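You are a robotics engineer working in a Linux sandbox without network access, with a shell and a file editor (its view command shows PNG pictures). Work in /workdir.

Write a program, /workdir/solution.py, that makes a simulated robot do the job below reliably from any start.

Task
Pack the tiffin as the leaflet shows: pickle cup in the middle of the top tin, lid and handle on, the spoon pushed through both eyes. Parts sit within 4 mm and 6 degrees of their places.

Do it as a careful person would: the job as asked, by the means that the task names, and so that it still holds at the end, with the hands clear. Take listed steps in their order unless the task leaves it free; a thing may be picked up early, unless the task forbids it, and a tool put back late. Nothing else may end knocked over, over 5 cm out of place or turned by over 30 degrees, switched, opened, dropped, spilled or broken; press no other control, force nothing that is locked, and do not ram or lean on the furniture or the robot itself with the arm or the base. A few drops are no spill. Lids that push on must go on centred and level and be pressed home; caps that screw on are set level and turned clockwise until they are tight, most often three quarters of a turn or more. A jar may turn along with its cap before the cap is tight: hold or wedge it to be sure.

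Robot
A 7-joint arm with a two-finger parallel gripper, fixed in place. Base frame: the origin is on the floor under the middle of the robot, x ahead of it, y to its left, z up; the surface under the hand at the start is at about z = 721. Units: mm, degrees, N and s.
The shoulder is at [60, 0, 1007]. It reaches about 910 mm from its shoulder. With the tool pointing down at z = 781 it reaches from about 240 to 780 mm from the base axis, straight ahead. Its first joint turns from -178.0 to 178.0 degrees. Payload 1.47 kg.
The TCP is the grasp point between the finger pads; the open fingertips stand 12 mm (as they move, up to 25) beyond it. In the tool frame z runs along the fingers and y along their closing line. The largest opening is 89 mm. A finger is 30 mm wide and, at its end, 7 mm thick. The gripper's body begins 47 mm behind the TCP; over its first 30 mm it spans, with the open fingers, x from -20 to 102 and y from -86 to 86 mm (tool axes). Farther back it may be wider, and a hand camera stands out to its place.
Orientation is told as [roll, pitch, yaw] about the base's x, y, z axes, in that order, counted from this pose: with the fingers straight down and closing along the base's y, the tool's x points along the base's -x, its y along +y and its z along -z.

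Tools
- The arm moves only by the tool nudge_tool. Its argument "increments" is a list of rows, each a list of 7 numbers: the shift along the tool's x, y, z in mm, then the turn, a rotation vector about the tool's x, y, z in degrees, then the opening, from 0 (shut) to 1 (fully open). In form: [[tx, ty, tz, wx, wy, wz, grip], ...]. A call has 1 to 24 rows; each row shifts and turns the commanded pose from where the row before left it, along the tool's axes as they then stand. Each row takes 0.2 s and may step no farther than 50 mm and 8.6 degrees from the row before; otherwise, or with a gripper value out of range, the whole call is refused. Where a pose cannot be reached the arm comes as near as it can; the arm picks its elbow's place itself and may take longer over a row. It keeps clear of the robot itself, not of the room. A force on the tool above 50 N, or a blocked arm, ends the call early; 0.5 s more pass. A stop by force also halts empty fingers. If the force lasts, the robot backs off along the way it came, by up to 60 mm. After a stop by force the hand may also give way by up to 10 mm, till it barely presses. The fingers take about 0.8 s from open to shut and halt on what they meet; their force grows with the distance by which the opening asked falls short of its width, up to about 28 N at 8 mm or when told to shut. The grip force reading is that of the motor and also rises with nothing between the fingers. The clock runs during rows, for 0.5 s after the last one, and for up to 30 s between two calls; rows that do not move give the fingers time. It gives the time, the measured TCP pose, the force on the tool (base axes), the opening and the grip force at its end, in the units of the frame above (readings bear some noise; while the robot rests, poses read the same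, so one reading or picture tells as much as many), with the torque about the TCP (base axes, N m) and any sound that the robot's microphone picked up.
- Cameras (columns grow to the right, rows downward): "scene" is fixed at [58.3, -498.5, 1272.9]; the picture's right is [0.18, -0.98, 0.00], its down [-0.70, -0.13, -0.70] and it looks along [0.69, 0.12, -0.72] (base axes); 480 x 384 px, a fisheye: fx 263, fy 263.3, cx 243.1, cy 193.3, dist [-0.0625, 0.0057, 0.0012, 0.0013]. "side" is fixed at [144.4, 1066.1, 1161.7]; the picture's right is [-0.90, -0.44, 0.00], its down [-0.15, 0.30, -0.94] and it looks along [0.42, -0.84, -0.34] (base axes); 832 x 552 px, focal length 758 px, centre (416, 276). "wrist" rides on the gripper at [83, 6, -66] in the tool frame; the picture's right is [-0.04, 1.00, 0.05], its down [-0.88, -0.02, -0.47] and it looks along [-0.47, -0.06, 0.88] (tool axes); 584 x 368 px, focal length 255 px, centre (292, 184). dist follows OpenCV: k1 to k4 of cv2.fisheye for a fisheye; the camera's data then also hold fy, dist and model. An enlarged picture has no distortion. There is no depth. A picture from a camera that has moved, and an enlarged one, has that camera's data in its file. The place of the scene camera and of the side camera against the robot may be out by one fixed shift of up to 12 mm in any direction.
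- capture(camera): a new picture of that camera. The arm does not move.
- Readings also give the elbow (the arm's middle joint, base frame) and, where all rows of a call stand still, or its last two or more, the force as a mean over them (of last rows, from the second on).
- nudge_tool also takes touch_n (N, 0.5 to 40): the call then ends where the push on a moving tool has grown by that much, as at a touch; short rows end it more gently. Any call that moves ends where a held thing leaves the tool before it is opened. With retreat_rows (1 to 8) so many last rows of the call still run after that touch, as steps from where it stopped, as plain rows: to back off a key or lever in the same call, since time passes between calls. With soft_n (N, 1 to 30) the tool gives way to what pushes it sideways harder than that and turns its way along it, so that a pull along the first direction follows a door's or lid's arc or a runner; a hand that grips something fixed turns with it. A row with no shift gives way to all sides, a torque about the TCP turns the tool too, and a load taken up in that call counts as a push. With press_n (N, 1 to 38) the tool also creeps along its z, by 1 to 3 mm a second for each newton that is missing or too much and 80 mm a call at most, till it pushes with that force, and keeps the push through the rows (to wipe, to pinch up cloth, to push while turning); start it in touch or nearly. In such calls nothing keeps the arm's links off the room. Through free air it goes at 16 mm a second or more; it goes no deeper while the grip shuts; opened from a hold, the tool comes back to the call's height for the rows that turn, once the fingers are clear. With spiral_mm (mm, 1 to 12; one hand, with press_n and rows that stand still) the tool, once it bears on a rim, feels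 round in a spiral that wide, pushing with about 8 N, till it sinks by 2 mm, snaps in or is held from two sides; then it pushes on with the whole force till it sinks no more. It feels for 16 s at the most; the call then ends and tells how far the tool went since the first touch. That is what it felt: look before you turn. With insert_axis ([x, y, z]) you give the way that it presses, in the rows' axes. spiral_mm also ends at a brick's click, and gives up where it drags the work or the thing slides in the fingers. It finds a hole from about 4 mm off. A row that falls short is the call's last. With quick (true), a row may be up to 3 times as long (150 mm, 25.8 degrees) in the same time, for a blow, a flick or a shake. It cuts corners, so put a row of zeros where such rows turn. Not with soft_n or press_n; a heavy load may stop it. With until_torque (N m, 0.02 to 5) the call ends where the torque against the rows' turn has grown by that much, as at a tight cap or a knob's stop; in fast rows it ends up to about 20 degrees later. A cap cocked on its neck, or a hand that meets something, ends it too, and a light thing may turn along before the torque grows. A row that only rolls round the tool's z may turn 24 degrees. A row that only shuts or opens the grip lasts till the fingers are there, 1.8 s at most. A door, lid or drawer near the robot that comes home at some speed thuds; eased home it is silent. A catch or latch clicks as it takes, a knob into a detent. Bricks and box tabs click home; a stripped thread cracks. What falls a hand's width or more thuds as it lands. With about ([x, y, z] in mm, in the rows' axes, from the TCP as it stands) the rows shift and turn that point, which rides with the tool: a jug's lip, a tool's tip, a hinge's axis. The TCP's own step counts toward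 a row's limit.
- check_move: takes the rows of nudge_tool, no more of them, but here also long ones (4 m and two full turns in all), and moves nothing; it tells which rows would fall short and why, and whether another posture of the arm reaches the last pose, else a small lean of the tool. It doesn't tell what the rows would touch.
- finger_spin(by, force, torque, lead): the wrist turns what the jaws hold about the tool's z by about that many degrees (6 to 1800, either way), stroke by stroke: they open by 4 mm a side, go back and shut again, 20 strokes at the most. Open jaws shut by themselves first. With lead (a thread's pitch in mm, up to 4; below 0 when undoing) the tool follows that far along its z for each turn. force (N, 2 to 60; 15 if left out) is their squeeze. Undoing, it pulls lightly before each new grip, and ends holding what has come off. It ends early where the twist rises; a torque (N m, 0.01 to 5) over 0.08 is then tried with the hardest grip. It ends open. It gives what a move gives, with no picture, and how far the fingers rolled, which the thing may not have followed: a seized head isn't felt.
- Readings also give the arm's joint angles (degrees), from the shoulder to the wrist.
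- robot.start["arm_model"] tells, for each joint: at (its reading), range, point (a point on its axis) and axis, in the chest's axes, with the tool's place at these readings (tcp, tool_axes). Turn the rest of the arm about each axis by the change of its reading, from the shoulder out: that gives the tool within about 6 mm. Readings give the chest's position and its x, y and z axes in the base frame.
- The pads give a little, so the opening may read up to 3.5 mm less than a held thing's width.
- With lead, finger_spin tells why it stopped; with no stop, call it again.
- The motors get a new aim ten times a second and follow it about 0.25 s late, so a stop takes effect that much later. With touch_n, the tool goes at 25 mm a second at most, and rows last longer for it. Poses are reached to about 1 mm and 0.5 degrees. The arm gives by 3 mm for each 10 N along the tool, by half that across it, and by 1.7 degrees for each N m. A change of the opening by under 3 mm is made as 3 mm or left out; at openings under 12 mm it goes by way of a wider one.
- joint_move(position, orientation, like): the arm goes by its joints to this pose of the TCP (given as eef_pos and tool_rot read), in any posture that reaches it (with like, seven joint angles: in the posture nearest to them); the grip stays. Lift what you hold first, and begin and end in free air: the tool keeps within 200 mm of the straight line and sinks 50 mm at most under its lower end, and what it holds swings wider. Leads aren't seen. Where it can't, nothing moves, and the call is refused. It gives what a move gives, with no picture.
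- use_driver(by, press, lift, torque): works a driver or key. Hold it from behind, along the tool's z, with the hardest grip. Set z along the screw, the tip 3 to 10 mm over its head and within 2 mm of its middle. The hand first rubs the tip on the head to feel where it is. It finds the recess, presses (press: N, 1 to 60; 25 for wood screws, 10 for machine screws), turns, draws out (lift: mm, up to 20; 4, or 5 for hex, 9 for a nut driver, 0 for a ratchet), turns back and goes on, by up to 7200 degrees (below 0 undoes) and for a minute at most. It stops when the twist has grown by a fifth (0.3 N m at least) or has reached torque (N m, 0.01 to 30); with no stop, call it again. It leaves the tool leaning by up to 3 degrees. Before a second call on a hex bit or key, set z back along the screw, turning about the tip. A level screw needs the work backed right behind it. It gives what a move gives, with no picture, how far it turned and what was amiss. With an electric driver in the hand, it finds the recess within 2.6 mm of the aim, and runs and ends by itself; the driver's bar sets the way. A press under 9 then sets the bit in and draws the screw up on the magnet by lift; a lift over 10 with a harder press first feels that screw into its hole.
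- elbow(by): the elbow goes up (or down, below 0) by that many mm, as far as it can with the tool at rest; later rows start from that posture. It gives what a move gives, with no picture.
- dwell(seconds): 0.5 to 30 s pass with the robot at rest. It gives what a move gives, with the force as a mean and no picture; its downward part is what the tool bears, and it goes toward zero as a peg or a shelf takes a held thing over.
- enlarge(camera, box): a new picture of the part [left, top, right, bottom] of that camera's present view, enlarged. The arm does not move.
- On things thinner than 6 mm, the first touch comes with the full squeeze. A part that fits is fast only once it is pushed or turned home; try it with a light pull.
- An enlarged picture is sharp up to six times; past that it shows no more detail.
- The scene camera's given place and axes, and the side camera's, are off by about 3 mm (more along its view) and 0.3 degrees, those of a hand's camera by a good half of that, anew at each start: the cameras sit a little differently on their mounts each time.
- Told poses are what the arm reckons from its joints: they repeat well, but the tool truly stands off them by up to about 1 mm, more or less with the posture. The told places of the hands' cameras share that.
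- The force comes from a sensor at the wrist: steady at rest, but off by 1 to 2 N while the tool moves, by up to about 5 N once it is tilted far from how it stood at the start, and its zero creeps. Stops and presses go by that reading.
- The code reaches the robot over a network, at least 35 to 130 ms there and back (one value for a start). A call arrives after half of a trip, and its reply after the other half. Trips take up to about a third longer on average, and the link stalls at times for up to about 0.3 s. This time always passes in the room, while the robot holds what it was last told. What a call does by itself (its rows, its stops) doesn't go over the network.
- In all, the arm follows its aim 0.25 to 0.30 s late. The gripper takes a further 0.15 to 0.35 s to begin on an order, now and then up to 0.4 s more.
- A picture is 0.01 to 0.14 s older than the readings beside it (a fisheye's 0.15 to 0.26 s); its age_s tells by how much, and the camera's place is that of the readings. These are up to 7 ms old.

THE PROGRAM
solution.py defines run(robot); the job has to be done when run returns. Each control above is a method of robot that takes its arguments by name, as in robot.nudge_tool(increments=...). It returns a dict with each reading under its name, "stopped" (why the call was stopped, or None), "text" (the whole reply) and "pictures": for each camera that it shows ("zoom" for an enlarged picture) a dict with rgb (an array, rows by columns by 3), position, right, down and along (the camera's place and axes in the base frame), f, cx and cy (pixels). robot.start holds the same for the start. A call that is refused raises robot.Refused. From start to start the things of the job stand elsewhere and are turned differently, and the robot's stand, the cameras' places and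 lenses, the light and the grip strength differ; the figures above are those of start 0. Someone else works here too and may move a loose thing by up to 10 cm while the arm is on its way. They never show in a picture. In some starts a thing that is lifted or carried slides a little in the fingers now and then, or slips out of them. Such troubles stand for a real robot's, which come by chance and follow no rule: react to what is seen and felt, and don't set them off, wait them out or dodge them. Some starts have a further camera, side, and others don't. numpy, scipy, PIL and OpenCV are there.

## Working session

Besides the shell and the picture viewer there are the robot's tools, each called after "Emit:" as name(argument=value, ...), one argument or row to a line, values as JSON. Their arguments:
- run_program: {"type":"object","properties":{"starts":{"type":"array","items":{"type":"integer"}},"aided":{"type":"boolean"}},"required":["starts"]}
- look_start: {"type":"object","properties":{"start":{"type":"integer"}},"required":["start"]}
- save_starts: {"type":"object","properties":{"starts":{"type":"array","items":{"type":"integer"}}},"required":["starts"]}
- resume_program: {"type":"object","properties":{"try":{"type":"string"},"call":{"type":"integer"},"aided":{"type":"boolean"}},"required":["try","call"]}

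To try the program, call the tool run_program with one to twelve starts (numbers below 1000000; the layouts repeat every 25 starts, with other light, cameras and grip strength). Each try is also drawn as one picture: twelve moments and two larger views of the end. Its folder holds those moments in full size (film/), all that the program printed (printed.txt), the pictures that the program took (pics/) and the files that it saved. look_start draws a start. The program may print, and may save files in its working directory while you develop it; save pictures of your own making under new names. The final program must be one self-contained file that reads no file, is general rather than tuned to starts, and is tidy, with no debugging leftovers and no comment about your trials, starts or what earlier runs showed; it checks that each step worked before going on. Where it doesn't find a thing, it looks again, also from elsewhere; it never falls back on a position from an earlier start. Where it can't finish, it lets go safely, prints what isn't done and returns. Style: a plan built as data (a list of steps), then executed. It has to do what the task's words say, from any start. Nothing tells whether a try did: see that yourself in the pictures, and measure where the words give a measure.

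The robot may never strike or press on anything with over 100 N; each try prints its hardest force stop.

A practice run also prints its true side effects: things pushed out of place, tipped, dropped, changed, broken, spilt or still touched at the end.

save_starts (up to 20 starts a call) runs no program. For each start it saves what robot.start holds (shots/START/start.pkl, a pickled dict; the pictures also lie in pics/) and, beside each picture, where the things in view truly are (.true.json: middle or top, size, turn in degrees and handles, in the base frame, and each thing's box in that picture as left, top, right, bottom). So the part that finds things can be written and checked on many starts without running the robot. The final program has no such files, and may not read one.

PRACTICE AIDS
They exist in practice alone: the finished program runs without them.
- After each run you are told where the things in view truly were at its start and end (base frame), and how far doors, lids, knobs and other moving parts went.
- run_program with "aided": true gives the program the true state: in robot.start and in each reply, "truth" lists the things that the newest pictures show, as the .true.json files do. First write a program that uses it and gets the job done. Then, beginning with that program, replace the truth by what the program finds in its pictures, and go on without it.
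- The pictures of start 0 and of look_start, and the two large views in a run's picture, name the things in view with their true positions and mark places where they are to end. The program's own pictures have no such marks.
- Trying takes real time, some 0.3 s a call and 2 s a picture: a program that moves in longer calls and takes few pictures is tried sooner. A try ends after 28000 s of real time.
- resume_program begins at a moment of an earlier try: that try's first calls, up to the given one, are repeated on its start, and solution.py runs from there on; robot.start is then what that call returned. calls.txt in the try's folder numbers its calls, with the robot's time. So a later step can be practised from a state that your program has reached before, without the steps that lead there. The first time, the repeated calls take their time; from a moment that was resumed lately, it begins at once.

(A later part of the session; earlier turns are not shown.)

```bash
cd /workdir && cat src/e_world.py src/f_skills.py
```

```text
# ---------------------------------------------------------------- the table and what is on it

CELL, MAP_HALF = 2.5, 1100.0
MAP_AXIS = np.arange(-MAP_HALF, MAP_HALF, CELL) + CELL / 2


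def cells_of(points):
    return tuple(np.clip((points[..., k] + MAP_HALF) / CELL, 0, len(MAP_AXIS) - 1).astype(int) for k in (0, 1))


def widened(grid, margin):
    return cv2.dilate(grid, cv2.getStructuringElement(cv2.MORPH_ELLIPSE, (2 * round(margin / CELL) + 1,) * 2))


def solid_heights(things):
    """A map of the tops of things, given as (shape, pose); 0 where there is none."""
    heights = np.zeros((len(MAP_AXIS),) * 2, np.float32)
    for shape, pose in things:
        rows, columns = (slice(max(0, cell - 56), cell + 56) for cell in cells_of(pose[:3, 3]))
        x, y = MAP_AXIS[rows, None, None], MAP_AXIS[None, columns, None]
        for solid in placed(shape.solids, pose):
            tops = (solid[:, 3] + CELL / 2 - x * solid[:, 0] - y * solid[:, 1]) / np.maximum(solid[:, 2], 1e-4)
            heights[rows, columns] = np.maximum(heights[rows, columns], tops[..., solid[:, 2] > -0.01].min(2))
    return heights


def clutter_heights(clouds, table, known):
    """A map of the tall things that point clouds show away from the known things."""
    levels = table + np.arange(50, 331, 10)
    sides = np.arange(-MAP_HALF, MAP_HALF + 1, 4 * CELL)
    counts = [np.histogramdd(cloud, [sides, sides, levels])[0] for cloud in clouds]
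    votes = sum(ndimage.maximum_filter(count, 3) >= 3 for count in counts)
    filled = (sum(counts) >= 4) & (votes >= 2) | (sum(counts) >= 15) & (levels[1:] > table + 200)
    heights = np.kron((filled * levels[1:]).max(2), np.ones((4, 4))).astype(np.float32)
    heights[(widened(known, 22) > 0) & (heights < table + 260)] = 0
    return heights


class Terrain:
    """Judges how well the hand keeps clear of a map of heights."""

    def __init__(self, heights):
        self.layers = [(widened(heights, margin) + margin, weight) for margin, weight in ((3, 30), (10, 4), (25, 0.7))]

    def cost(self, hand, opening):
        effort = strain(hand)
        if effort == np.inf:
            return effort
        points = np.vstack([carry(hand, hand_points(opening)), forearm_points(hand)])
        cells = cells_of(points)
        return effort + sum(weight * np.log1p((points[:, 2] < layer[cells]).sum()) for layer, weight in self.layers)

    def lift(self, points):
        """How far points have to rise to be well clear."""
        return max(0.0, float((self.layers[-1][0][cells_of(points)] - points[:, 2]).max()))


class World:
    """Where things are believed to be."""

    def __init__(self):
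        self.table = 725.0      # only a first guess, till the survey measures it
        self.poses = {}         # the frame and all loose things
        self.packed = {}        # for what is in the frame, its pose in the frame's axes
        self.held, self.hold = None, None       # what is in the hand, and its pose in the tool's axes
        self.clutter = solid_heights([])
        self.area = np.zeros((0, 2))            # the corners of a stretch that is known to be table

    def shape(self, name):
        """A thing's shape; the frame's takes in what has been packed."""
        frame = SHAPES["frame"]
        if name != "frame" or not self.packed:
            return SHAPES[name]
        top = [other for other in self.packed if other in (*TINS, "lid")][-1]
        rim = SHAPES[top].flat + np.eye(7)[2] * self.packed[top][2, 3]
        solids = [solid for other, pose in self.packed.items() for solid in placed(SHAPES[other].solids, pose)]
        return Shape(np.vstack([rim, POSTS]), frame.solids + solids, (rim[0, 2],), rim, frame.period, frame.proof)

    def solids(self, hand, but):
        """What may hide the named thing."""
        poses = {**self.poses, self.held: hand @ self.hold} if self.held else self.poses
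        return [solid for name, pose in poses.items() if name != but for solid in placed(self.shape(name).solids, pose)]

    def heights(self, but=None):
        things = [(self.shape(name), upright(pose)) for name, pose in self.poses.items() if name not in (but, self.held)]
        return np.maximum(self.clutter, solid_heights(things))


# ---------------------------------------------------------------- grips


@dataclass(frozen=True)
class Grip:
    point: tuple            # where the fingertips go, in the thing's axes
    width: float            # the opening that it reads when held
    gape: float             # the opening to come and go with
    leans: tuple            # the angles by which the hand may lean about its closing line
    squeeze: float = 0.0    # the opening to ask for
    short: float = 4.0      # how far above their point the fingertips may stop

    def hand(self, lean, half_turn=0):
        """The hand's pose in the thing's axes; a leaning finger is raised for its lower corner."""
        return (shift(*self.point) @ shift(z=10 * abs(np.sin(np.radians(lean)))) @ turn(z=180 + half_turn)
                @ turn(y=lean) @ DOWN @ shift(z=-fingertip(self.width)))


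LEANS = (0, 4, -4, 8, -8, 15, -15, 22, -22, 29, -29, 36, -36, 43, -43)
GRIPS = {**dict.fromkeys(TINS, Grip((0, TIN_RADIUS - 2.5, 32), 5.0, 26, LEANS)),
         "cup": Grip((0, 0, 8), 38.3, 56, LEANS, squeeze=34),
         "lid": Grip((0, 0, 11.5), 25.5, 46, LEANS),
         "handle": Grip((0, 0, BAR_Z - 14), 15.5, 38, LEANS)}
SPOON_GRIP = Grip((-7, 0, -6.5), 14.8, 28, (6, 12, 18), short=4.5)
SPOON_LIFTS = [Grip((x, 0, -8), 6.8, 17, (0, 10, -10, 20, -20)) for x in (24, 50, 76, 100)]
SPOON_FLAT = shift(z=5.2) @ turn(y=1.3)     # how the spoon lies on a table
CRAMPED = 30.0                              # a cost from which on a thing is better put down and gripped anew


def turns_of(name):
    """The turns about its axis that make no difference to a thing."""
    return [turn(z=angle) for angle in np.arange(0, 360, SHAPES[name].period or 10)]


def cheapest(options):
    """The option, a tuple that begins with its cost, that costs least."""
    best = min(options, key=lambda option: option[0])
    if best[0] == np.inf:
        raise Trouble("it is out of the arm's reach")
    return best


# ---------------------------------------------------------------- skills

# Polar poses (see to_polar) from which the table is surveyed, with bearings counted from the work's.
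STATIONS = [(0, 460, 1130, 0, 0, -30), (-22, 540, 1120, 0, 0, -36), (0, 640, 1130, 0, 0, -52),
            (22, 540, 1120, 0, 0, -36), (10, 540, 1080, -90, 0, 0), (-10, 500, 1080, 90, 0, 0),
            (0, 420, 1080, 155, 0, 0)]
WIGGLES = [np.zeros(3)] + [radius * toward(angle) for radius in (1.3, 2.6) for angle in (0, 180, 60, 240, 120, 300)]


class Packer:
    def __init__(self, robot):
        self.arm = Arm(robot)
        self.camera = Camera(robot, self.arm)
        self.world = World()
        self.failed = []        # hand poses at which a grip did not work
        self.grip = None        # the grip on what is held
        self.overview = []      # the latest pictures of the whole table
        self.spoon_is_clear = False

    # -------------------------------- getting about

    def outline(self, hand):
        """Points on the hand and on what it holds."""
        points = carry(hand, hand_points(round(self.arm.opening, -1)))
        if not self.world.held:
            return points
        edges = SHAPES[self.world.held].edges[:, :3]
        return np.vstack([points, carry(hand @ self.world.hold, edges * [1, 1, 0])])

    def above(self, hand, room=22.0):
        """The hand, raised till it and its load are over the height of the posts."""
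        return shift(z=max(0.0, self.world.table + POST_TOP + room - self.outline(hand)[:, 2].min())) @ hand

    def rise(self):
        goal = within_reach(self.above(self.arm.aim))
        if goal[2, 3] > self.arm.aim[2, 3] + 1:
            self.arm.line(goal, step=14)

    def travel(self, hand):
        """Go over everything to a place above the given pose."""
        self.rise()
        goal, terrain = within_reach(self.above(hand)), Terrain(self.world.clutter)
        lift = max(terrain.lift(self.outline(pose)) for pose in self.arm.way(self.arm.aim, goal))
        log('  travel lift', lift)
        if lift:
            self.arm.line(within_reach(shift(z=lift) @ self.arm.aim))
        self.arm.swing(within_reach(shift(z=lift) @ goal))
        if lift:
            self.arm.line(goal)

    # -------------------------------- looking

    def survey(self, step):
        """Find the things and the table, map the clutter and learn how the camera really sits."""
        arm, camera, world = self.arm, self.camera, self.world
        arm.line(within_reach(shift(z=STATIONS[0][2] - arm.aim[2, 3]) @ arm.aim), step=35)
        bearing = self.bearing_of_work()
        stations, triples = [], []
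        for station in STATIONS:
            hand = from_polar(np.add(station, np.eye(6)[0] * bearing))
            triples.append([])
            for aside in (-35 * toward(heading(hand[:3, 0])), 35 * hand[:3, 1], np.zeros(3)):
                arm.swing(shift(*aside) @ hand)
                triples[-1].append(camera.shoot())
            stations.append(camera.quarters())
        views = self.overview = sum(stations, [])
        sightings = [seen for station in stations for seen in sight_tins(station, world.table) if seen[0]]
        if len(sightings) < 5:
            raise Trouble("the tins are not to be seen")
        world.poses = cross_sightings(sightings)
        for _ in range(3):
            correction, world.poses = calibrate(stations, world.poses)
            camera.correction = camera.correction @ correction
            for view in views + sum(triples, []):
                view.pose = view.told @ camera.correction
        middle = np.mean([pose[:3, 3] for pose in world.poses.values()], 0)
        world.table = middle[2]
        log('  camera', difference(np.eye(4), camera.correction), 'table', world.table)
        for name, shape in SHAPES.items():
            if name not in world.poses:
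                pose = search(name, shape, views, world.table, middle, 480, world.solids(arm.pose, name))
                if pose is not None:
                    world.poses[name] = pose
        clouds = [stereo(triple[2], triple[:2]) for triple in triples]
        known = solid_heights([(SHAPES[name], upright(pose)) for name, pose in world.poses.items()])
        world.clutter = clutter_heights(clouds, world.table, known)
        for name in SHAPES:
            if name not in world.poses:
                self.seek(name, middle)
        world.area = np.vstack([carry(pose, SHAPES[name].flat[:, :3])[:, :2] for name, pose in world.poses.items()])
        log_world(self)

    def bearing_of_work(self):
        first = to_polar(self.arm.aim)[0]
        self.arm.unwind(from_polar((first, *STATIONS[0][1:])))
        for offset in (0, -45, 45, -90, 90):
            self.arm.swing(from_polar((np.clip(first + offset, -140, 140), *STATIONS[0][1:])))
            sightings = sight_tins(self.camera.quarters(), self.world.table)
            if sightings:
                bearing = heading(np.mean([pose[:3, 3] for _, pose, _ in sightings], 0) - SHOULDER)
                self.arm.swing(from_polar((bearing, *STATIONS[0][1:])))
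                sightings += sight_tins(self.camera.quarters(), self.world.table)
                bearings = [heading(pose[:3, 3] - SHOULDER) for _, pose, _ in sightings]
                return (min(bearings) + max(bearings)) / 2
        raise Trouble("the tins are not to be seen")

    def overlook(self, point, aside=0.0):
        """Pictures from straight over a point, or from so many degrees round the robot."""
        bearing, radius = to_polar(shift(*point) @ DOWN)[:2]
        self.travel(from_polar((bearing + aside, np.clip(radius - 40, 400, 680), self.world.table + 330, 0, 0, -28)))
        return self.camera.quarters()

    def seek(self, name, near):
        """Look for a thing that is not where it was thought to be, from more and more places."""
        world, views = self.world, []
        for asides, span in (((-8, 8), 220), ((28,), 450), ((-28,), 450)):
            for aside in asides:
                views = views[-4:] + self.overlook(near, aside)
            pose = search(name, world.shape(name), views, world.table, near, span, world.solids(self.arm.pose, name))
            if pose is not None:
                world.poses[name] = pose
                return
        raise Trouble(f"the {name} is not to be seen")

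    def close_ups(self, name, pose):
        points = self.world.shape(name).flat[:, :3]
        parts = [points]
        if name == "frame":
            parts += [POSTS[(POSTS[:, 2] > 140) & (POSTS[:, 0] * side > 0), :3] for side in (-1, 1)]
        if name == "spoon":
            parts = [points[points[:, 0] < 30], points[points[:, 0] > 30]]
        return [self.camera.close_up(carry(pose, part)) for part in parts]

    def from_both_sides(self, name):
        """Close-ups of a thing from its left and its right, with the hand turned as it is."""
        pose, views, start = self.world.poses[name], [], self.arm.aim
        middle = carry(pose, self.world.shape(name).flat[:, :3].mean(0))
        left = unit(start[:3, 1] * [1, 1, 0])
        ahead = np.cross(UP, left) * (30 + 0.7 * (start[2, 3] - middle[2]) * start[2, 0])
        for side in (-1, 1):
            hand = shift(*(middle - ahead + 60 * side * left - start[:3, 3])[:2]) @ start
            self.arm.line(within_reach(shift(z=Terrain(self.world.clutter).lift(self.outline(hand))) @ hand))
            views += self.close_ups(name, pose)
        self.arm.line(start)
        return views

    def track(self, name, views):
        """Update a thing's pose from pictures. False if it has been moved; then it is sought."""
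        world, shape = self.world, self.world.shape(name)
        before = world.poses[name]
        pose, share = refit(name, shape, before, views, world.solids(views[-1].hand, name))
        log_fit('  track', self, name, pose, share, views, difference(before, pose))
        if share > shape.proof:
            world.poses[name] = pose
            return True
        self.seek(name, before[:3, 3])
        return False

    def glance(self):
        """Check that the things in plain view are still in their places."""
        world, views = self.world, self.camera.quarters()
        for name, pose in list(world.poses.items()):
            shape, solids = world.shape(name), world.solids(self.arm.pose, name)
            if np.any([view.shows(carry(pose, shape.flat[:, :3]), solids) for view in views], 0).mean() > 0.8:
                share = refit(name, shape, pose, views, solids)[1]
                log('    glance', name, share)
                if share < 0.7 * shape.proof:
                    self.seek(name, pose[:3, 3])
                    return length((world.poses[name] - pose)[:3, 3]) < 5
        return True

    def check_hold(self):
        """See how the thing sits in the fingers now."""
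        world, name = self.world, self.world.held
        shape, pose = SHAPES[name], self.arm.pose @ world.hold
        views, solids = self.close_ups(name, pose), world.solids(self.arm.pose, name)
        fits = [fit(shape, pose, views, [3, 3, 3, 3, 3, 3 if shape.period else 0], reach, solids) for reach in (3, 9)]
        turned, share = max(fits, key=lambda result: result[1])
        log_fit('  hold6', self, name, turned, share, views, difference(pose, turned))
        if length(difference(pose, turned)[3:]) < 2 and name != "spoon":
            start = shift(*carry(turned, shape.flat[:, :3].mean(0)) - carry(pose, shape.flat[:, :3].mean(0))) @ pose
            turned, share = fit(shape, start, views, [3, 3, 3, 0, 0, 0], 2, solids)
            log_fit('  hold3', self, name, turned, share, [], difference(pose, turned))
        if share < 0.7 * shape.proof:
            raise Trouble(f"the {name} is not to be seen in the hand")
        world.hold = inverse(self.arm.pose) @ turned

    # -------------------------------- taking and leaving

    def pick(self, name, grips, half_turns=(0, 180), later=lambda hand: 0.0):
        """Take a thing up; later tells what a hand pose in the thing's axes will cost afterwards."""
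        arm, world = self.arm, self.world
        for _ in range(4):
            terrain, options = Terrain(world.heights(but=name)), []
            for grip, half_turn in product(grips, half_turns):
                for local in (grip.hand(lean, half_turn) for lean in grip.leans):
                    extra = later(local) + 2 * grips.index(grip)
                    for spin in turns_of(name):
                        hand = world.poses[name] @ spin @ local
                        repeats = sum(length((hand - other)[:3, 3]) < 12 for other in self.failed)
                        options.append((terrain.cost(hand, grip.gape) + extra + 25 * repeats, grip, spin @ local))
            cost, grip, local = cheapest(options)
            log('pick', name, 'cost', cost, grip.point, to_polar(world.poses[name] @ local), stretch_of(world.poses[name] @ local))
            self.travel(world.poses[name] @ local)
            arm.jaws(grip.gape)
            hover = arm.aim
            if not self.glance() or arm.aim is not hover:
                continue
            views = self.from_both_sides(name) if name == "spoon" else self.close_ups(name, world.poses[name])
            if not self.track(name, views):
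                continue
            clear = shift(z=SHAPES[name].top - grip.point[2] + 18)
            if arm.feel(within_reach(clear @ world.poses[name] @ local), 3, careful=0) is not None:
                self.failed.append(world.poses[name] @ local)
                raise Trouble(f"something is in the way to the {name}")
            if self.track(name, self.close_ups(name, world.poses[name])):
                return self.take(name, grip, world.poses[name] @ local)
        raise Trouble(f"the {name} does not stay in one place")

    def take(self, name, grip, hand):
        arm, world = self.arm, self.world
        self.failed.append(hand)
        arm.line(within_reach(shift(z=arm.aim[2, 3] - hand[2, 3]) @ hand))
        if arm.feel(hand, 1.2) is not None:
            arm.line(shift(z=0.4) @ arm.pose)
        log('  take: short by', arm.pose[2, 3] - hand[2, 3])
        if arm.pose[2, 3] - hand[2, 3] > grip.short:
            raise Trouble(f"the fingers do not get down beside the {name}")
        arm.jaws(grip.squeeze)
        log('  take: opening', arm.opening, arm.reply['grasp_force'])
        if abs(arm.opening - grip.width) > 2.7:
            arm.jaws(grip.gape)
            raise Trouble(f"the fingers did not close on the {name}")
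        self.failed.pop()
        world.held, world.hold = name, inverse(arm.pose) @ world.poses[name]
        self.grip = grip
        arm.line(within_reach(shift(z=20) @ arm.aim), step=5)
        self.check_hold()

    def lower(self, goal, limit=3.0):
        """Bring the held thing down by feel; gives how far over goal it came to bear."""
        hand = goal @ inverse(self.world.hold)
        self.arm.line(shift(z=self.arm.aim[2, 3] - hand[2, 3]) @ hand, step=5)
        push = self.arm.feel(shift(z=-7) @ hand, limit, careful=14)
        log('  lower', push, difference(goal, self.arm.pose @ self.world.hold))
        return (self.arm.pose @ self.world.hold)[2, 3] - goal[2, 3]

    def release(self):
        arm, world = self.arm, self.world
        arm.line(shift(z=max(0.0, arm.pose[2, 3] - arm.aim[2, 3] - 0.8)) @ arm.aim)
        world.poses[world.held] = arm.pose @ world.hold
        world.held = None
        arm.jaws(self.grip.width + 12)
        arm.line(within_reach(shift(z=25) @ arm.aim), step=6)

    def free_places(self, name):
        """Poses for the held thing on the table, the barest places first, with what they cost."""
        world = self.world
        middle, span = world.area.mean(0), np.ptp(world.area, axis=0).max() / 2 + 60
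        rows, columns = (np.flatnonzero(abs(MAP_AXIS - m) < span) for m in middle)
        edges = edge_field(self.overview, MAP_AXIS[rows], MAP_AXIS[columns], world.table, False)
        busy = np.ones_like(world.clutter)
        busy[np.ix_(rows, columns)] = np.hypot(*edges).T
        table = np.zeros(busy.shape, np.uint8)
        cv2.fillConvexPoly(table, cv2.convexHull(np.c_[cells_of(world.area)[::-1]].astype(np.int32)), 1)
        busy[(table == 0) | (world.heights() > 0)] = 3
        busy = widened(busy, 12) + 0.3 * widened(busy, 35)
        places = []
        for x, y in product(MAP_AXIS[rows[::8]], MAP_AXIS[columns[::8]]):
            for angle in np.arange(0, SHAPES[name].period or 1, 30):
                pose = shift(x, y, world.table) @ turn(z=angle) @ (SPOON_FLAT if name == "spoon" else np.eye(4))
                foot = carry(pose, np.vstack([SHAPES[name].flat[::4, :3] * share for share in (1, 0.5)]))
                places.append((40 * float(busy[cells_of(foot)].max()), pose))
        log_busy(busy)
        return sorted(places, key=lambda place: place[0])

    def put_aside(self, later=lambda pose: 0.0):
        """Set the held thing down on a bare place; later tells what a pose of it will cost afterwards."""
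        world, name = self.world, self.world.held
        terrain, options = Terrain(world.heights()), []
        for cost, pose in self.free_places(name):
            cost += 0.03 * abs(length((pose[:3, 3] - SHOULDER)[:2]) - 480)
            if options and cost > min(option[0] for option in options) - 2:
                continue
            cost += later(pose)
            options += [(cost + terrain.cost(pose @ spin @ inverse(world.hold), self.grip.gape), pose @ spin)
                        for spin in turns_of(name)]
        cost, pose = cheapest(options)
        log('put aside', name, cost, pose[:3, 3], len(options))
        self.travel(pose @ inverse(world.hold))
        self.check_hold()
        if self.lower(pose, 2.0) > 7:
            raise Trouble(f"the place for the {name} is not free")
        self.release()
        world.poses[name] = pose

    # -------------------------------- packing

    def seats(self, step, hold, terrain):
        """The poses in the frame that a thing so held may be given, with what they cost."""
        options = []
        for spin in turns_of(step.thing):
            local = shift(z=step.height) @ spin
            hand = self.world.poses["frame"] @ local @ inverse(hold)
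            entry = strain(shift(z=POST_TOP + 6 - step.height) @ hand)
            options.append((terrain.cost(hand, GRIPS[step.thing].gape) + 0.3 * entry, local))
        return options

    def stack(self, step):
        """Take a thing and seat it in the frame."""
        arm, world, name = self.arm, self.world, step.thing

        def seating(hold):
            return min(cost for cost, _ in self.seats(step, hold, terrain))

        for regrip in (True, False):
            terrain = Terrain(world.heights(but=name))
            if not world.held:
                self.pick(name, [GRIPS[name]], later=lambda hand: min(seating(inverse(hand)), 1.5 * CRAMPED))
            log('  seating', seating(world.hold))
            if regrip and seating(world.hold) > CRAMPED:
                self.put_aside()
        for _ in range(3):
            _, local = cheapest(self.seats(step, world.hold, Terrain(world.heights())))
            self.travel(world.poses["frame"] @ local @ inverse(world.hold))
            if self.locate_frame(self.from_both_sides("frame")):
                break
        else:
            raise Trouble("the frame does not stay in one place")
        self.seat(world.poses["frame"] @ local, step)
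        self.release()
        self.confirm(step)

    def locate_frame(self, views):
        if not self.track("frame", views):
            return False
        if "lid" in self.world.packed:      # from here on it is the posts that things have to meet
            world = self.world
            posts = Shape(POSTS, world.shape("frame").solids, (), POSTS, 180)
            pose, share = refit("frame", posts, world.poses["frame"], views, world.solids(views[-1].hand, "frame"), 2)
            log_fit('  posts', self, 'frame', pose, share, [], difference(world.poses["frame"], pose))
            world.poses["frame"] = pose
        return True

    def seat(self, goal, step):
        """Lower the held thing past the tips of the posts and on into its place."""
        arm, world = self.arm, self.world
        arm.line(shift(z=POST_TOP + 6 - step.height) @ goal @ inverse(world.hold), step=8)
        for wiggle in WIGGLES:
            self.check_hold()
            gap = self.lower(shift(*world.poses["frame"][:3, :3] @ wiggle) @ goal)
            if step.press and gap < 5:
                gap = self.press(goal)
            if gap < 2.3:
                return
            arm.line(shift(z=4) @ arm.pose, step=3)
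        raise Trouble(f"the {step.thing} does not go into its place")

    def press(self, goal):
        """Push the held lid straight down till it is home; gives how far over goal it ends."""
        arm = self.arm
        zero, start, heights = arm.rest(), arm.pose[2, 3], []
        for _ in range(24):
            force = (arm.rest(shift(z=-1.5) @ arm.aim) - zero)[2]
            heights.append(arm.pose[2, 3])
            log('    press', force, start - heights[-1])
            home = len(heights) > 3 and start - heights[-1] > 1.8 and heights[-4] - heights[-1] < 0.4
            if force > 34 or home and force > 14:
                break
        arm.line(shift(z=arm.pose[2, 3] - arm.aim[2, 3] - 1) @ arm.aim, step=3)
        self.check_hold()
        return (arm.pose @ self.world.hold)[2, 3] - goal[2, 3]

    def confirm(self, step):
        """See that a thing that was let go sits in its place."""
        world, name, shape = self.world, step.thing, SHAPES[step.thing]
        self.rise()
        views = self.from_both_sides("frame")
        solids = world.solids(self.arm.pose, name)
        pose, share = fit(shape, world.poses[name], views, [3, 3, 3, 2, 2, 2 if shape.period else 0], 4, solids)
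        local = inverse(world.poses["frame"]) @ pose
        log_fit('confirm', self, name, pose, share, views, np.r_[local[:3, 3] - step.height * UP, tilt_of(local)])
        if share < 0.8 * shape.proof:
            raise Trouble(f"the {name} is not to be seen in the frame")
        world.poses[name] = pose
        if length(local[:2, 3]) > 3.2 or abs(local[2, 3] - step.height) > 2.3 or tilt_of(local) > 4:
            raise Trouble(f"the {name} does not sit right")
        world.packed[name] = shift(z=step.height)
        del world.poses[name]
```

```bash
cd /workdir && cat src/g_spoon.py src/h_plan.py dev/log.py; ls runs runs/015_start0 | head -120
```

```text
    # -------------------------------- the spoon

    def take_spoon(self):
        """Get the spoon by its shoulder. Its rest is in the fingers' way there, so it is laid flat first."""
        world = self.world
        if not self.spoon_is_clear:
            self.overview = self.overlook(np.r_[world.area.mean(0), world.table])
            self.pick("spoon", SPOON_LIFTS)
            terrain = Terrain(world.heights())
            self.put_aside(lambda pose: terrain.cost(pose @ SPOON_GRIP.hand(SPOON_GRIP.leans[0]), SPOON_GRIP.gape))
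        self.spoon_is_clear = False
        self.pick("spoon", [SPOON_GRIP], half_turns=(0,))

    def thread(self, step):
        """Push the spoon through both eyes."""
        arm, world = self.arm, self.world
        if not world.held:
            self.take_spoon()
        terrain, options = Terrain(world.heights(but="frame")), []
        for spin in turns_of("frame"):
            local = spin @ shift(-POST_X - 1.5, 0, step.height)
            hands = [world.poses["frame"] @ local @ shift(x) @ inverse(world.hold) for x in (-BLADE - 12, -70, 0)]
            options.append((max(terrain.cost(hand, SPOON_GRIP.gape) for hand in hands), local))
        cost, local = cheapest(options)
        log('thread', [o[0] for o in options])
        self.travel(shift(z=30) @ self.above(world.poses["frame"] @ local @ inverse(world.hold)))
        if not self.locate_frame(self.from_both_sides("frame")):
            raise Trouble("the frame has been moved")
        home = world.poses["frame"] @ local
        arm.line(within_reach(shift(*-home[:3, 0] * (BLADE + 12)) @ arm.aim))
        self.check_hold()
        self.slide_in(home)
        self.push_home(home)

    def slide_in(self, home):
        arm, world = self.arm, self.world

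        def hand(x, y=0.0, z=0.0):
            return home @ shift(x, y, z) @ inverse(world.hold)

        if arm.feel(hand(-BLADE - 12, z=22), 2.5, careful=0) is not None:
            raise Trouble("something is in the hand's way beside the frame")
        self.check_hold()
        arm.line(hand(-BLADE + 9, z=22), step=8)
        on_post = POST_TOP + BLADE_THICKNESS - (home - world.poses["frame"])[2, 3]
        push = arm.feel(hand(-BLADE + 9, z=on_post - 6), 0.4, careful=30, stride=0.8)
        log('  probe', push, difference(hand(-BLADE + 9, z=on_post) @ world.hold, arm.pose @ world.hold))
        arm.line(hand(-BLADE + 9, z=22), step=8)
        arm.line(hand(-BLADE - 12, z=22), step=8)
        arm.line(hand(-BLADE - 12), step=8)
        for x, stride in ((-BLADE + 12, 1.5), (-26, 4.0), (-11, 1.5)):
            push = arm.feel(hand(x), 0.9, careful=200, stride=stride)
            log('  slide', x, push, difference(home, arm.pose @ world.hold))
            if push is not None:
                raise Trouble("the spoon is stuck")

    def push_home(self, home):
        arm, world = self.arm, self.world
        hand = home @ inverse(world.hold)
        world.poses["spoon"], world.held = home, None
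        arm.line(shift(z=-1.5) @ arm.aim)
        arm.jaws(40)
        behind = shift(*-75 * home[:3, 0] - 4 * UP) @ hand
        arm.line(shift(*-12 * home[:3, 0]) @ behind, step=10)
        arm.jaws(0)
        push = arm.feel(shift(*12 * home[:3, 0]) @ behind, 0.8, careful=200)
        log('  push', push, difference(behind, arm.pose))
        arm.line(shift(*-12 * home[:3, 0]) @ behind, step=10)
        self.rise()


# ---------------------------------------------------------------- the plan


@dataclass(frozen=True)
class Step:
    text: str
    skill: object
    thing: str = ""
    height: float = 0.0     # where the thing's origin ends, over the table
    press: bool = False


PLAN = [
    Step("find the parts", Packer.survey),
    Step("green tin into the frame", Packer.stack, "green tin", 4),
    Step("red tin onto the green one", Packer.stack, "red tin", 46),
    Step("blue tin onto the red one", Packer.stack, "blue tin", 88),
    Step("pickle cup into the middle of the blue tin", Packer.stack, "cup", 100),
    Step("lid on, pressed home", Packer.stack, "lid", 130, press=True),
    Step("handle over both posts", Packer.stack, "handle", 157),
    Step("spoon through both eyes", Packer.thread, "spoon", EYE_Z + BLADE_THICKNESS / 2),
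]
ATTEMPTS = 3


def run(robot):
    packer = Packer(robot)
    for number, step in enumerate(PLAN):
        for _ in range(ATTEMPTS):
            try:
                log('STEP', step.text)
                step.skill(packer, step)
                break
            except (Trouble, robot.Refused) as trouble:
                log('TROUBLE', trouble)
                print(f"{step.text}: {trouble}")
                if 'left the tool' in str(trouble) or step.thing == 'spoon' and packer.world.held: return
        else:
            print("Not done: " + "; ".join(step.text for step in PLAN[number:]))
            return


import pickle, time, traceback
np.set_printoptions(precision=2,suppress=True,linewidth=200)
NAME={'green tin':'green tiffin tin','red tin':'red tiffin tin','blue tin':'blue tiffin tin','lid':'tiffin lid','frame':'tiffin frame','cup':'pickle cup','handle':'tiffin handle','spoon':'locking spoon'}
TR={}; ST=dict(calls=0,t=0,n=0); LOG=open('log.txt','w')
def log(*a):
    print(f"[{ST['calls']} {ST['t']:.0f}s]",*[round(float(v),2) if isinstance(v,(float,np.floating)) else v for v in a],file=LOG,flush=True)
def true_pose(n):
    t=TR[NAME[n]]
    if n=='spoon': return shift(*t['centre'])@turn(z=t['yaw']+180)@turn(y=-t['tilt'])@shift(-34.5,0,2.6)
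    return shift(*t['centre'])@shift(z=-t['size'][2]/2)@turn(z=t['yaw'])
def err(n,p):
    if NAME[n] not in TR: return ''
    q=true_pose(n); return f"err {(p-q)[:3,3].round(1)} {wrap(heading(p[:3,0])-heading(q[:3,0]),SHAPES[n].period or .001):.1f} tilt {TR[NAME[n]]['tilt']}"
def log_world(P):
    for n,p in P.world.poses.items(): log('  found',n,p[:3,3],err(n,p))
    h=P.world.heights()[400:840,280:840]; im=cv2.applyColorMap(((h-P.world.table)/300*255).clip(0,255).astype(np.uint8),cv2.COLORMAP_TURBO); im[h==0]=0; cv2.imwrite('map.png',im[::-1,::-1])
def log_busy(b): cv2.imwrite('busy.png',(b[400:840,280:840][::-1,::-1]*200).clip(0,255).astype(np.uint8))
def log_fit(tag,P,n,pose,share,views,d):
    ims=[]
    for v in views:
        im=v.rgb[...,::-1].copy(); pr=Probe(P.world.shape(n),inverse(v.pose)@pose,v,1.0,P.world.solids(v.hand,n))
        if len(pr.points):
            for p,h in zip(pr.pixels,pr.hits(GLARE)): cv2.circle(im,tuple(int(x) for x in np.rint(p*16)),18,(0,255,0) if h>.5 else (255,0,255),-1,cv2.LINE_AA,4)
        ims.append(im)
    f=''
    if ims:
        while len(ims)>3 and len(ims)%3: ims.append(ims[0]*0)
        H=max(i.shape[0] for i in ims); W=max(i.shape[1] for i in ims); ims=[cv2.copyMakeBorder(i,0,H-i.shape[0],0,W-i.shape[1],0) for i in ims]
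        ST['n']+=1; f=f"f{ST['n']:02d}.jpg"; cv2.imwrite(f,np.vstack([np.hstack(ims[k:k+3]) for k in range(0,len(ims),3)]))
    log(tag,n,share,d,err(n,pose),f)
class Spy:
    def __init__(s,r): s.r=r; s.start=r.start; s.Refused=r.Refused
    def __getattr__(s,k):
        def call(**kw):
            ST['calls']+=1; r=getattr(s.r,k)(**kw); ST['t']=r.get('time',ST['t']); TR.update({t['name']:t for t in r.get('truth',[])})
            for l in r['text'].split('\n'):
                if 'sound' in l or 'heard' in l: log('SOUND',l)
            return r
        return call
_run=run
def run(robot):
    t0=time.process_time()
    try: _run(Spy(robot))
    except Exception: log('CRASH',traceback.format_exc()); print('CRASH')
    log('END cpu',time.process_time()-t0)
runs:
003_start0
004_start0
006_start0
007_start0
008_start100
008_start101
008_start102
008_start103
008_start104
008_start105
008_start106
008_start107
008_start108
008_start109
008_start110
008_start111
009_start112
009_start113
009_start114
009_start115
009_start116
009_start117
009_start119
009_start120
009_start121
009_start122
009_start123
009_start124
010_start0
011_start0
012_start0
013_start0
014_start128
014_start132
014_start134
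014_start135
014_start136
014_start137
014_start138
014_start141
014_start142
014_start143
014_start147
014_start149
015_start0

runs/015_start0:
busy.png
calls.txt
f01.jpg
f02.jpg
f03.jpg
f04.jpg
f05.jpg
f06.jpg
f07.jpg
f08.jpg
f09.jpg
f10.jpg
f11.jpg
f12.jpg
f13.jpg
f14.jpg
f15.jpg
f16.jpg
f17.jpg
f18.jpg
f19.jpg
f20.jpg
f21.jpg
f22.jpg
f23.jpg
f24.jpg
f25.jpg
f26.jpg
f27.jpg
f28.jpg
f29.jpg
f30.jpg
f31.jpg
f32.jpg
f33.jpg
f34.jpg
f35.jpg
f36.jpg
f37.jpg
f38.jpg
f39.jpg
f40.jpg
f41.jpg
f42.jpg
f43.jpg
f44.jpg
f45.jpg
f46.jpg
f47.jpg
f48.jpg
f49.jpg
f50.jpg
f51.jpg
f52.jpg
f53.jpg
f54.jpg
f55.jpg
f56.jpg
f57.jpg
f58.jpg
f59.jpg
f60.jpg
f61.jpg
f62.jpg
f63.jpg
f64.jpg
f65.jpg
f66.jpg
f67.jpg
f68.jpg
f69.jpg
f70.jpg
```

View /workdir/runs/015_start0/map.png

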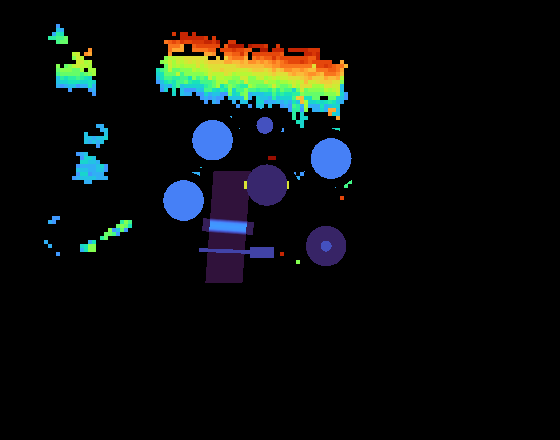

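```bash
cd /workdir && grep -E "track frame|posts|confirm" runs/015_start0/log.txt | cut -c1-200
```

```text
[122 133s]   track frame 0.8 [-0.13  0.56 -0.31  0.    0.    0.48] err [ 1.5  0.7 -1. ] 0.1 tilt 0 f04.jpg
[149 172s] confirm green tin 0.97 [ 0.49 -1.1  -0.33  0.65] err [ 1.6  1.2 -1.3] -0.0 tilt 0 f06.jpg
[210 248s]   track frame 0.75 [-0.03 -0.6  -0.17  0.    0.   -1.04] err [ 2.1  0.6 -1.2] -0.9 tilt 0 f12.jpg
[262 313s] confirm red tin 0.94 [-0.93 -1.66 -0.12  0.54] err [ 1.8  0.7 -1.3] -0.0 tilt 0 f17.jpg
[301 366s]   track frame 0.58 [-1.63  0.   -1.71  0.    0.    1.43] err [ 2.1  0.  -2.9] 0.5 tilt 0 f21.jpg
[327 399s] confirm blue tin 0.96 [-0.34 -1.23  1.73  0.46] err [ 1.3 -0.3 -1.1] -0.0 tilt 0 f23.jpg
[414 534s]   track frame 0.65 [ 0.01  0.86  2.1   0.    0.   -0.31] err [ 1.2  0.  -0.8] 0.2 tilt 0 f31.jpg
[566 730s]   track frame 0.54 [ 0.03  0.03 -0.08  0.    0.    0.16] err [ 1.2  0.  -0.9] 0.4 tilt 0 f49.jpg
[696 903s]   track frame 0.67 [ 0.52 -2.19  0.02  0.    0.   -2.32] err [ 3.4  0.6 -0.8] -1.9 tilt 0 f64.jpg
```

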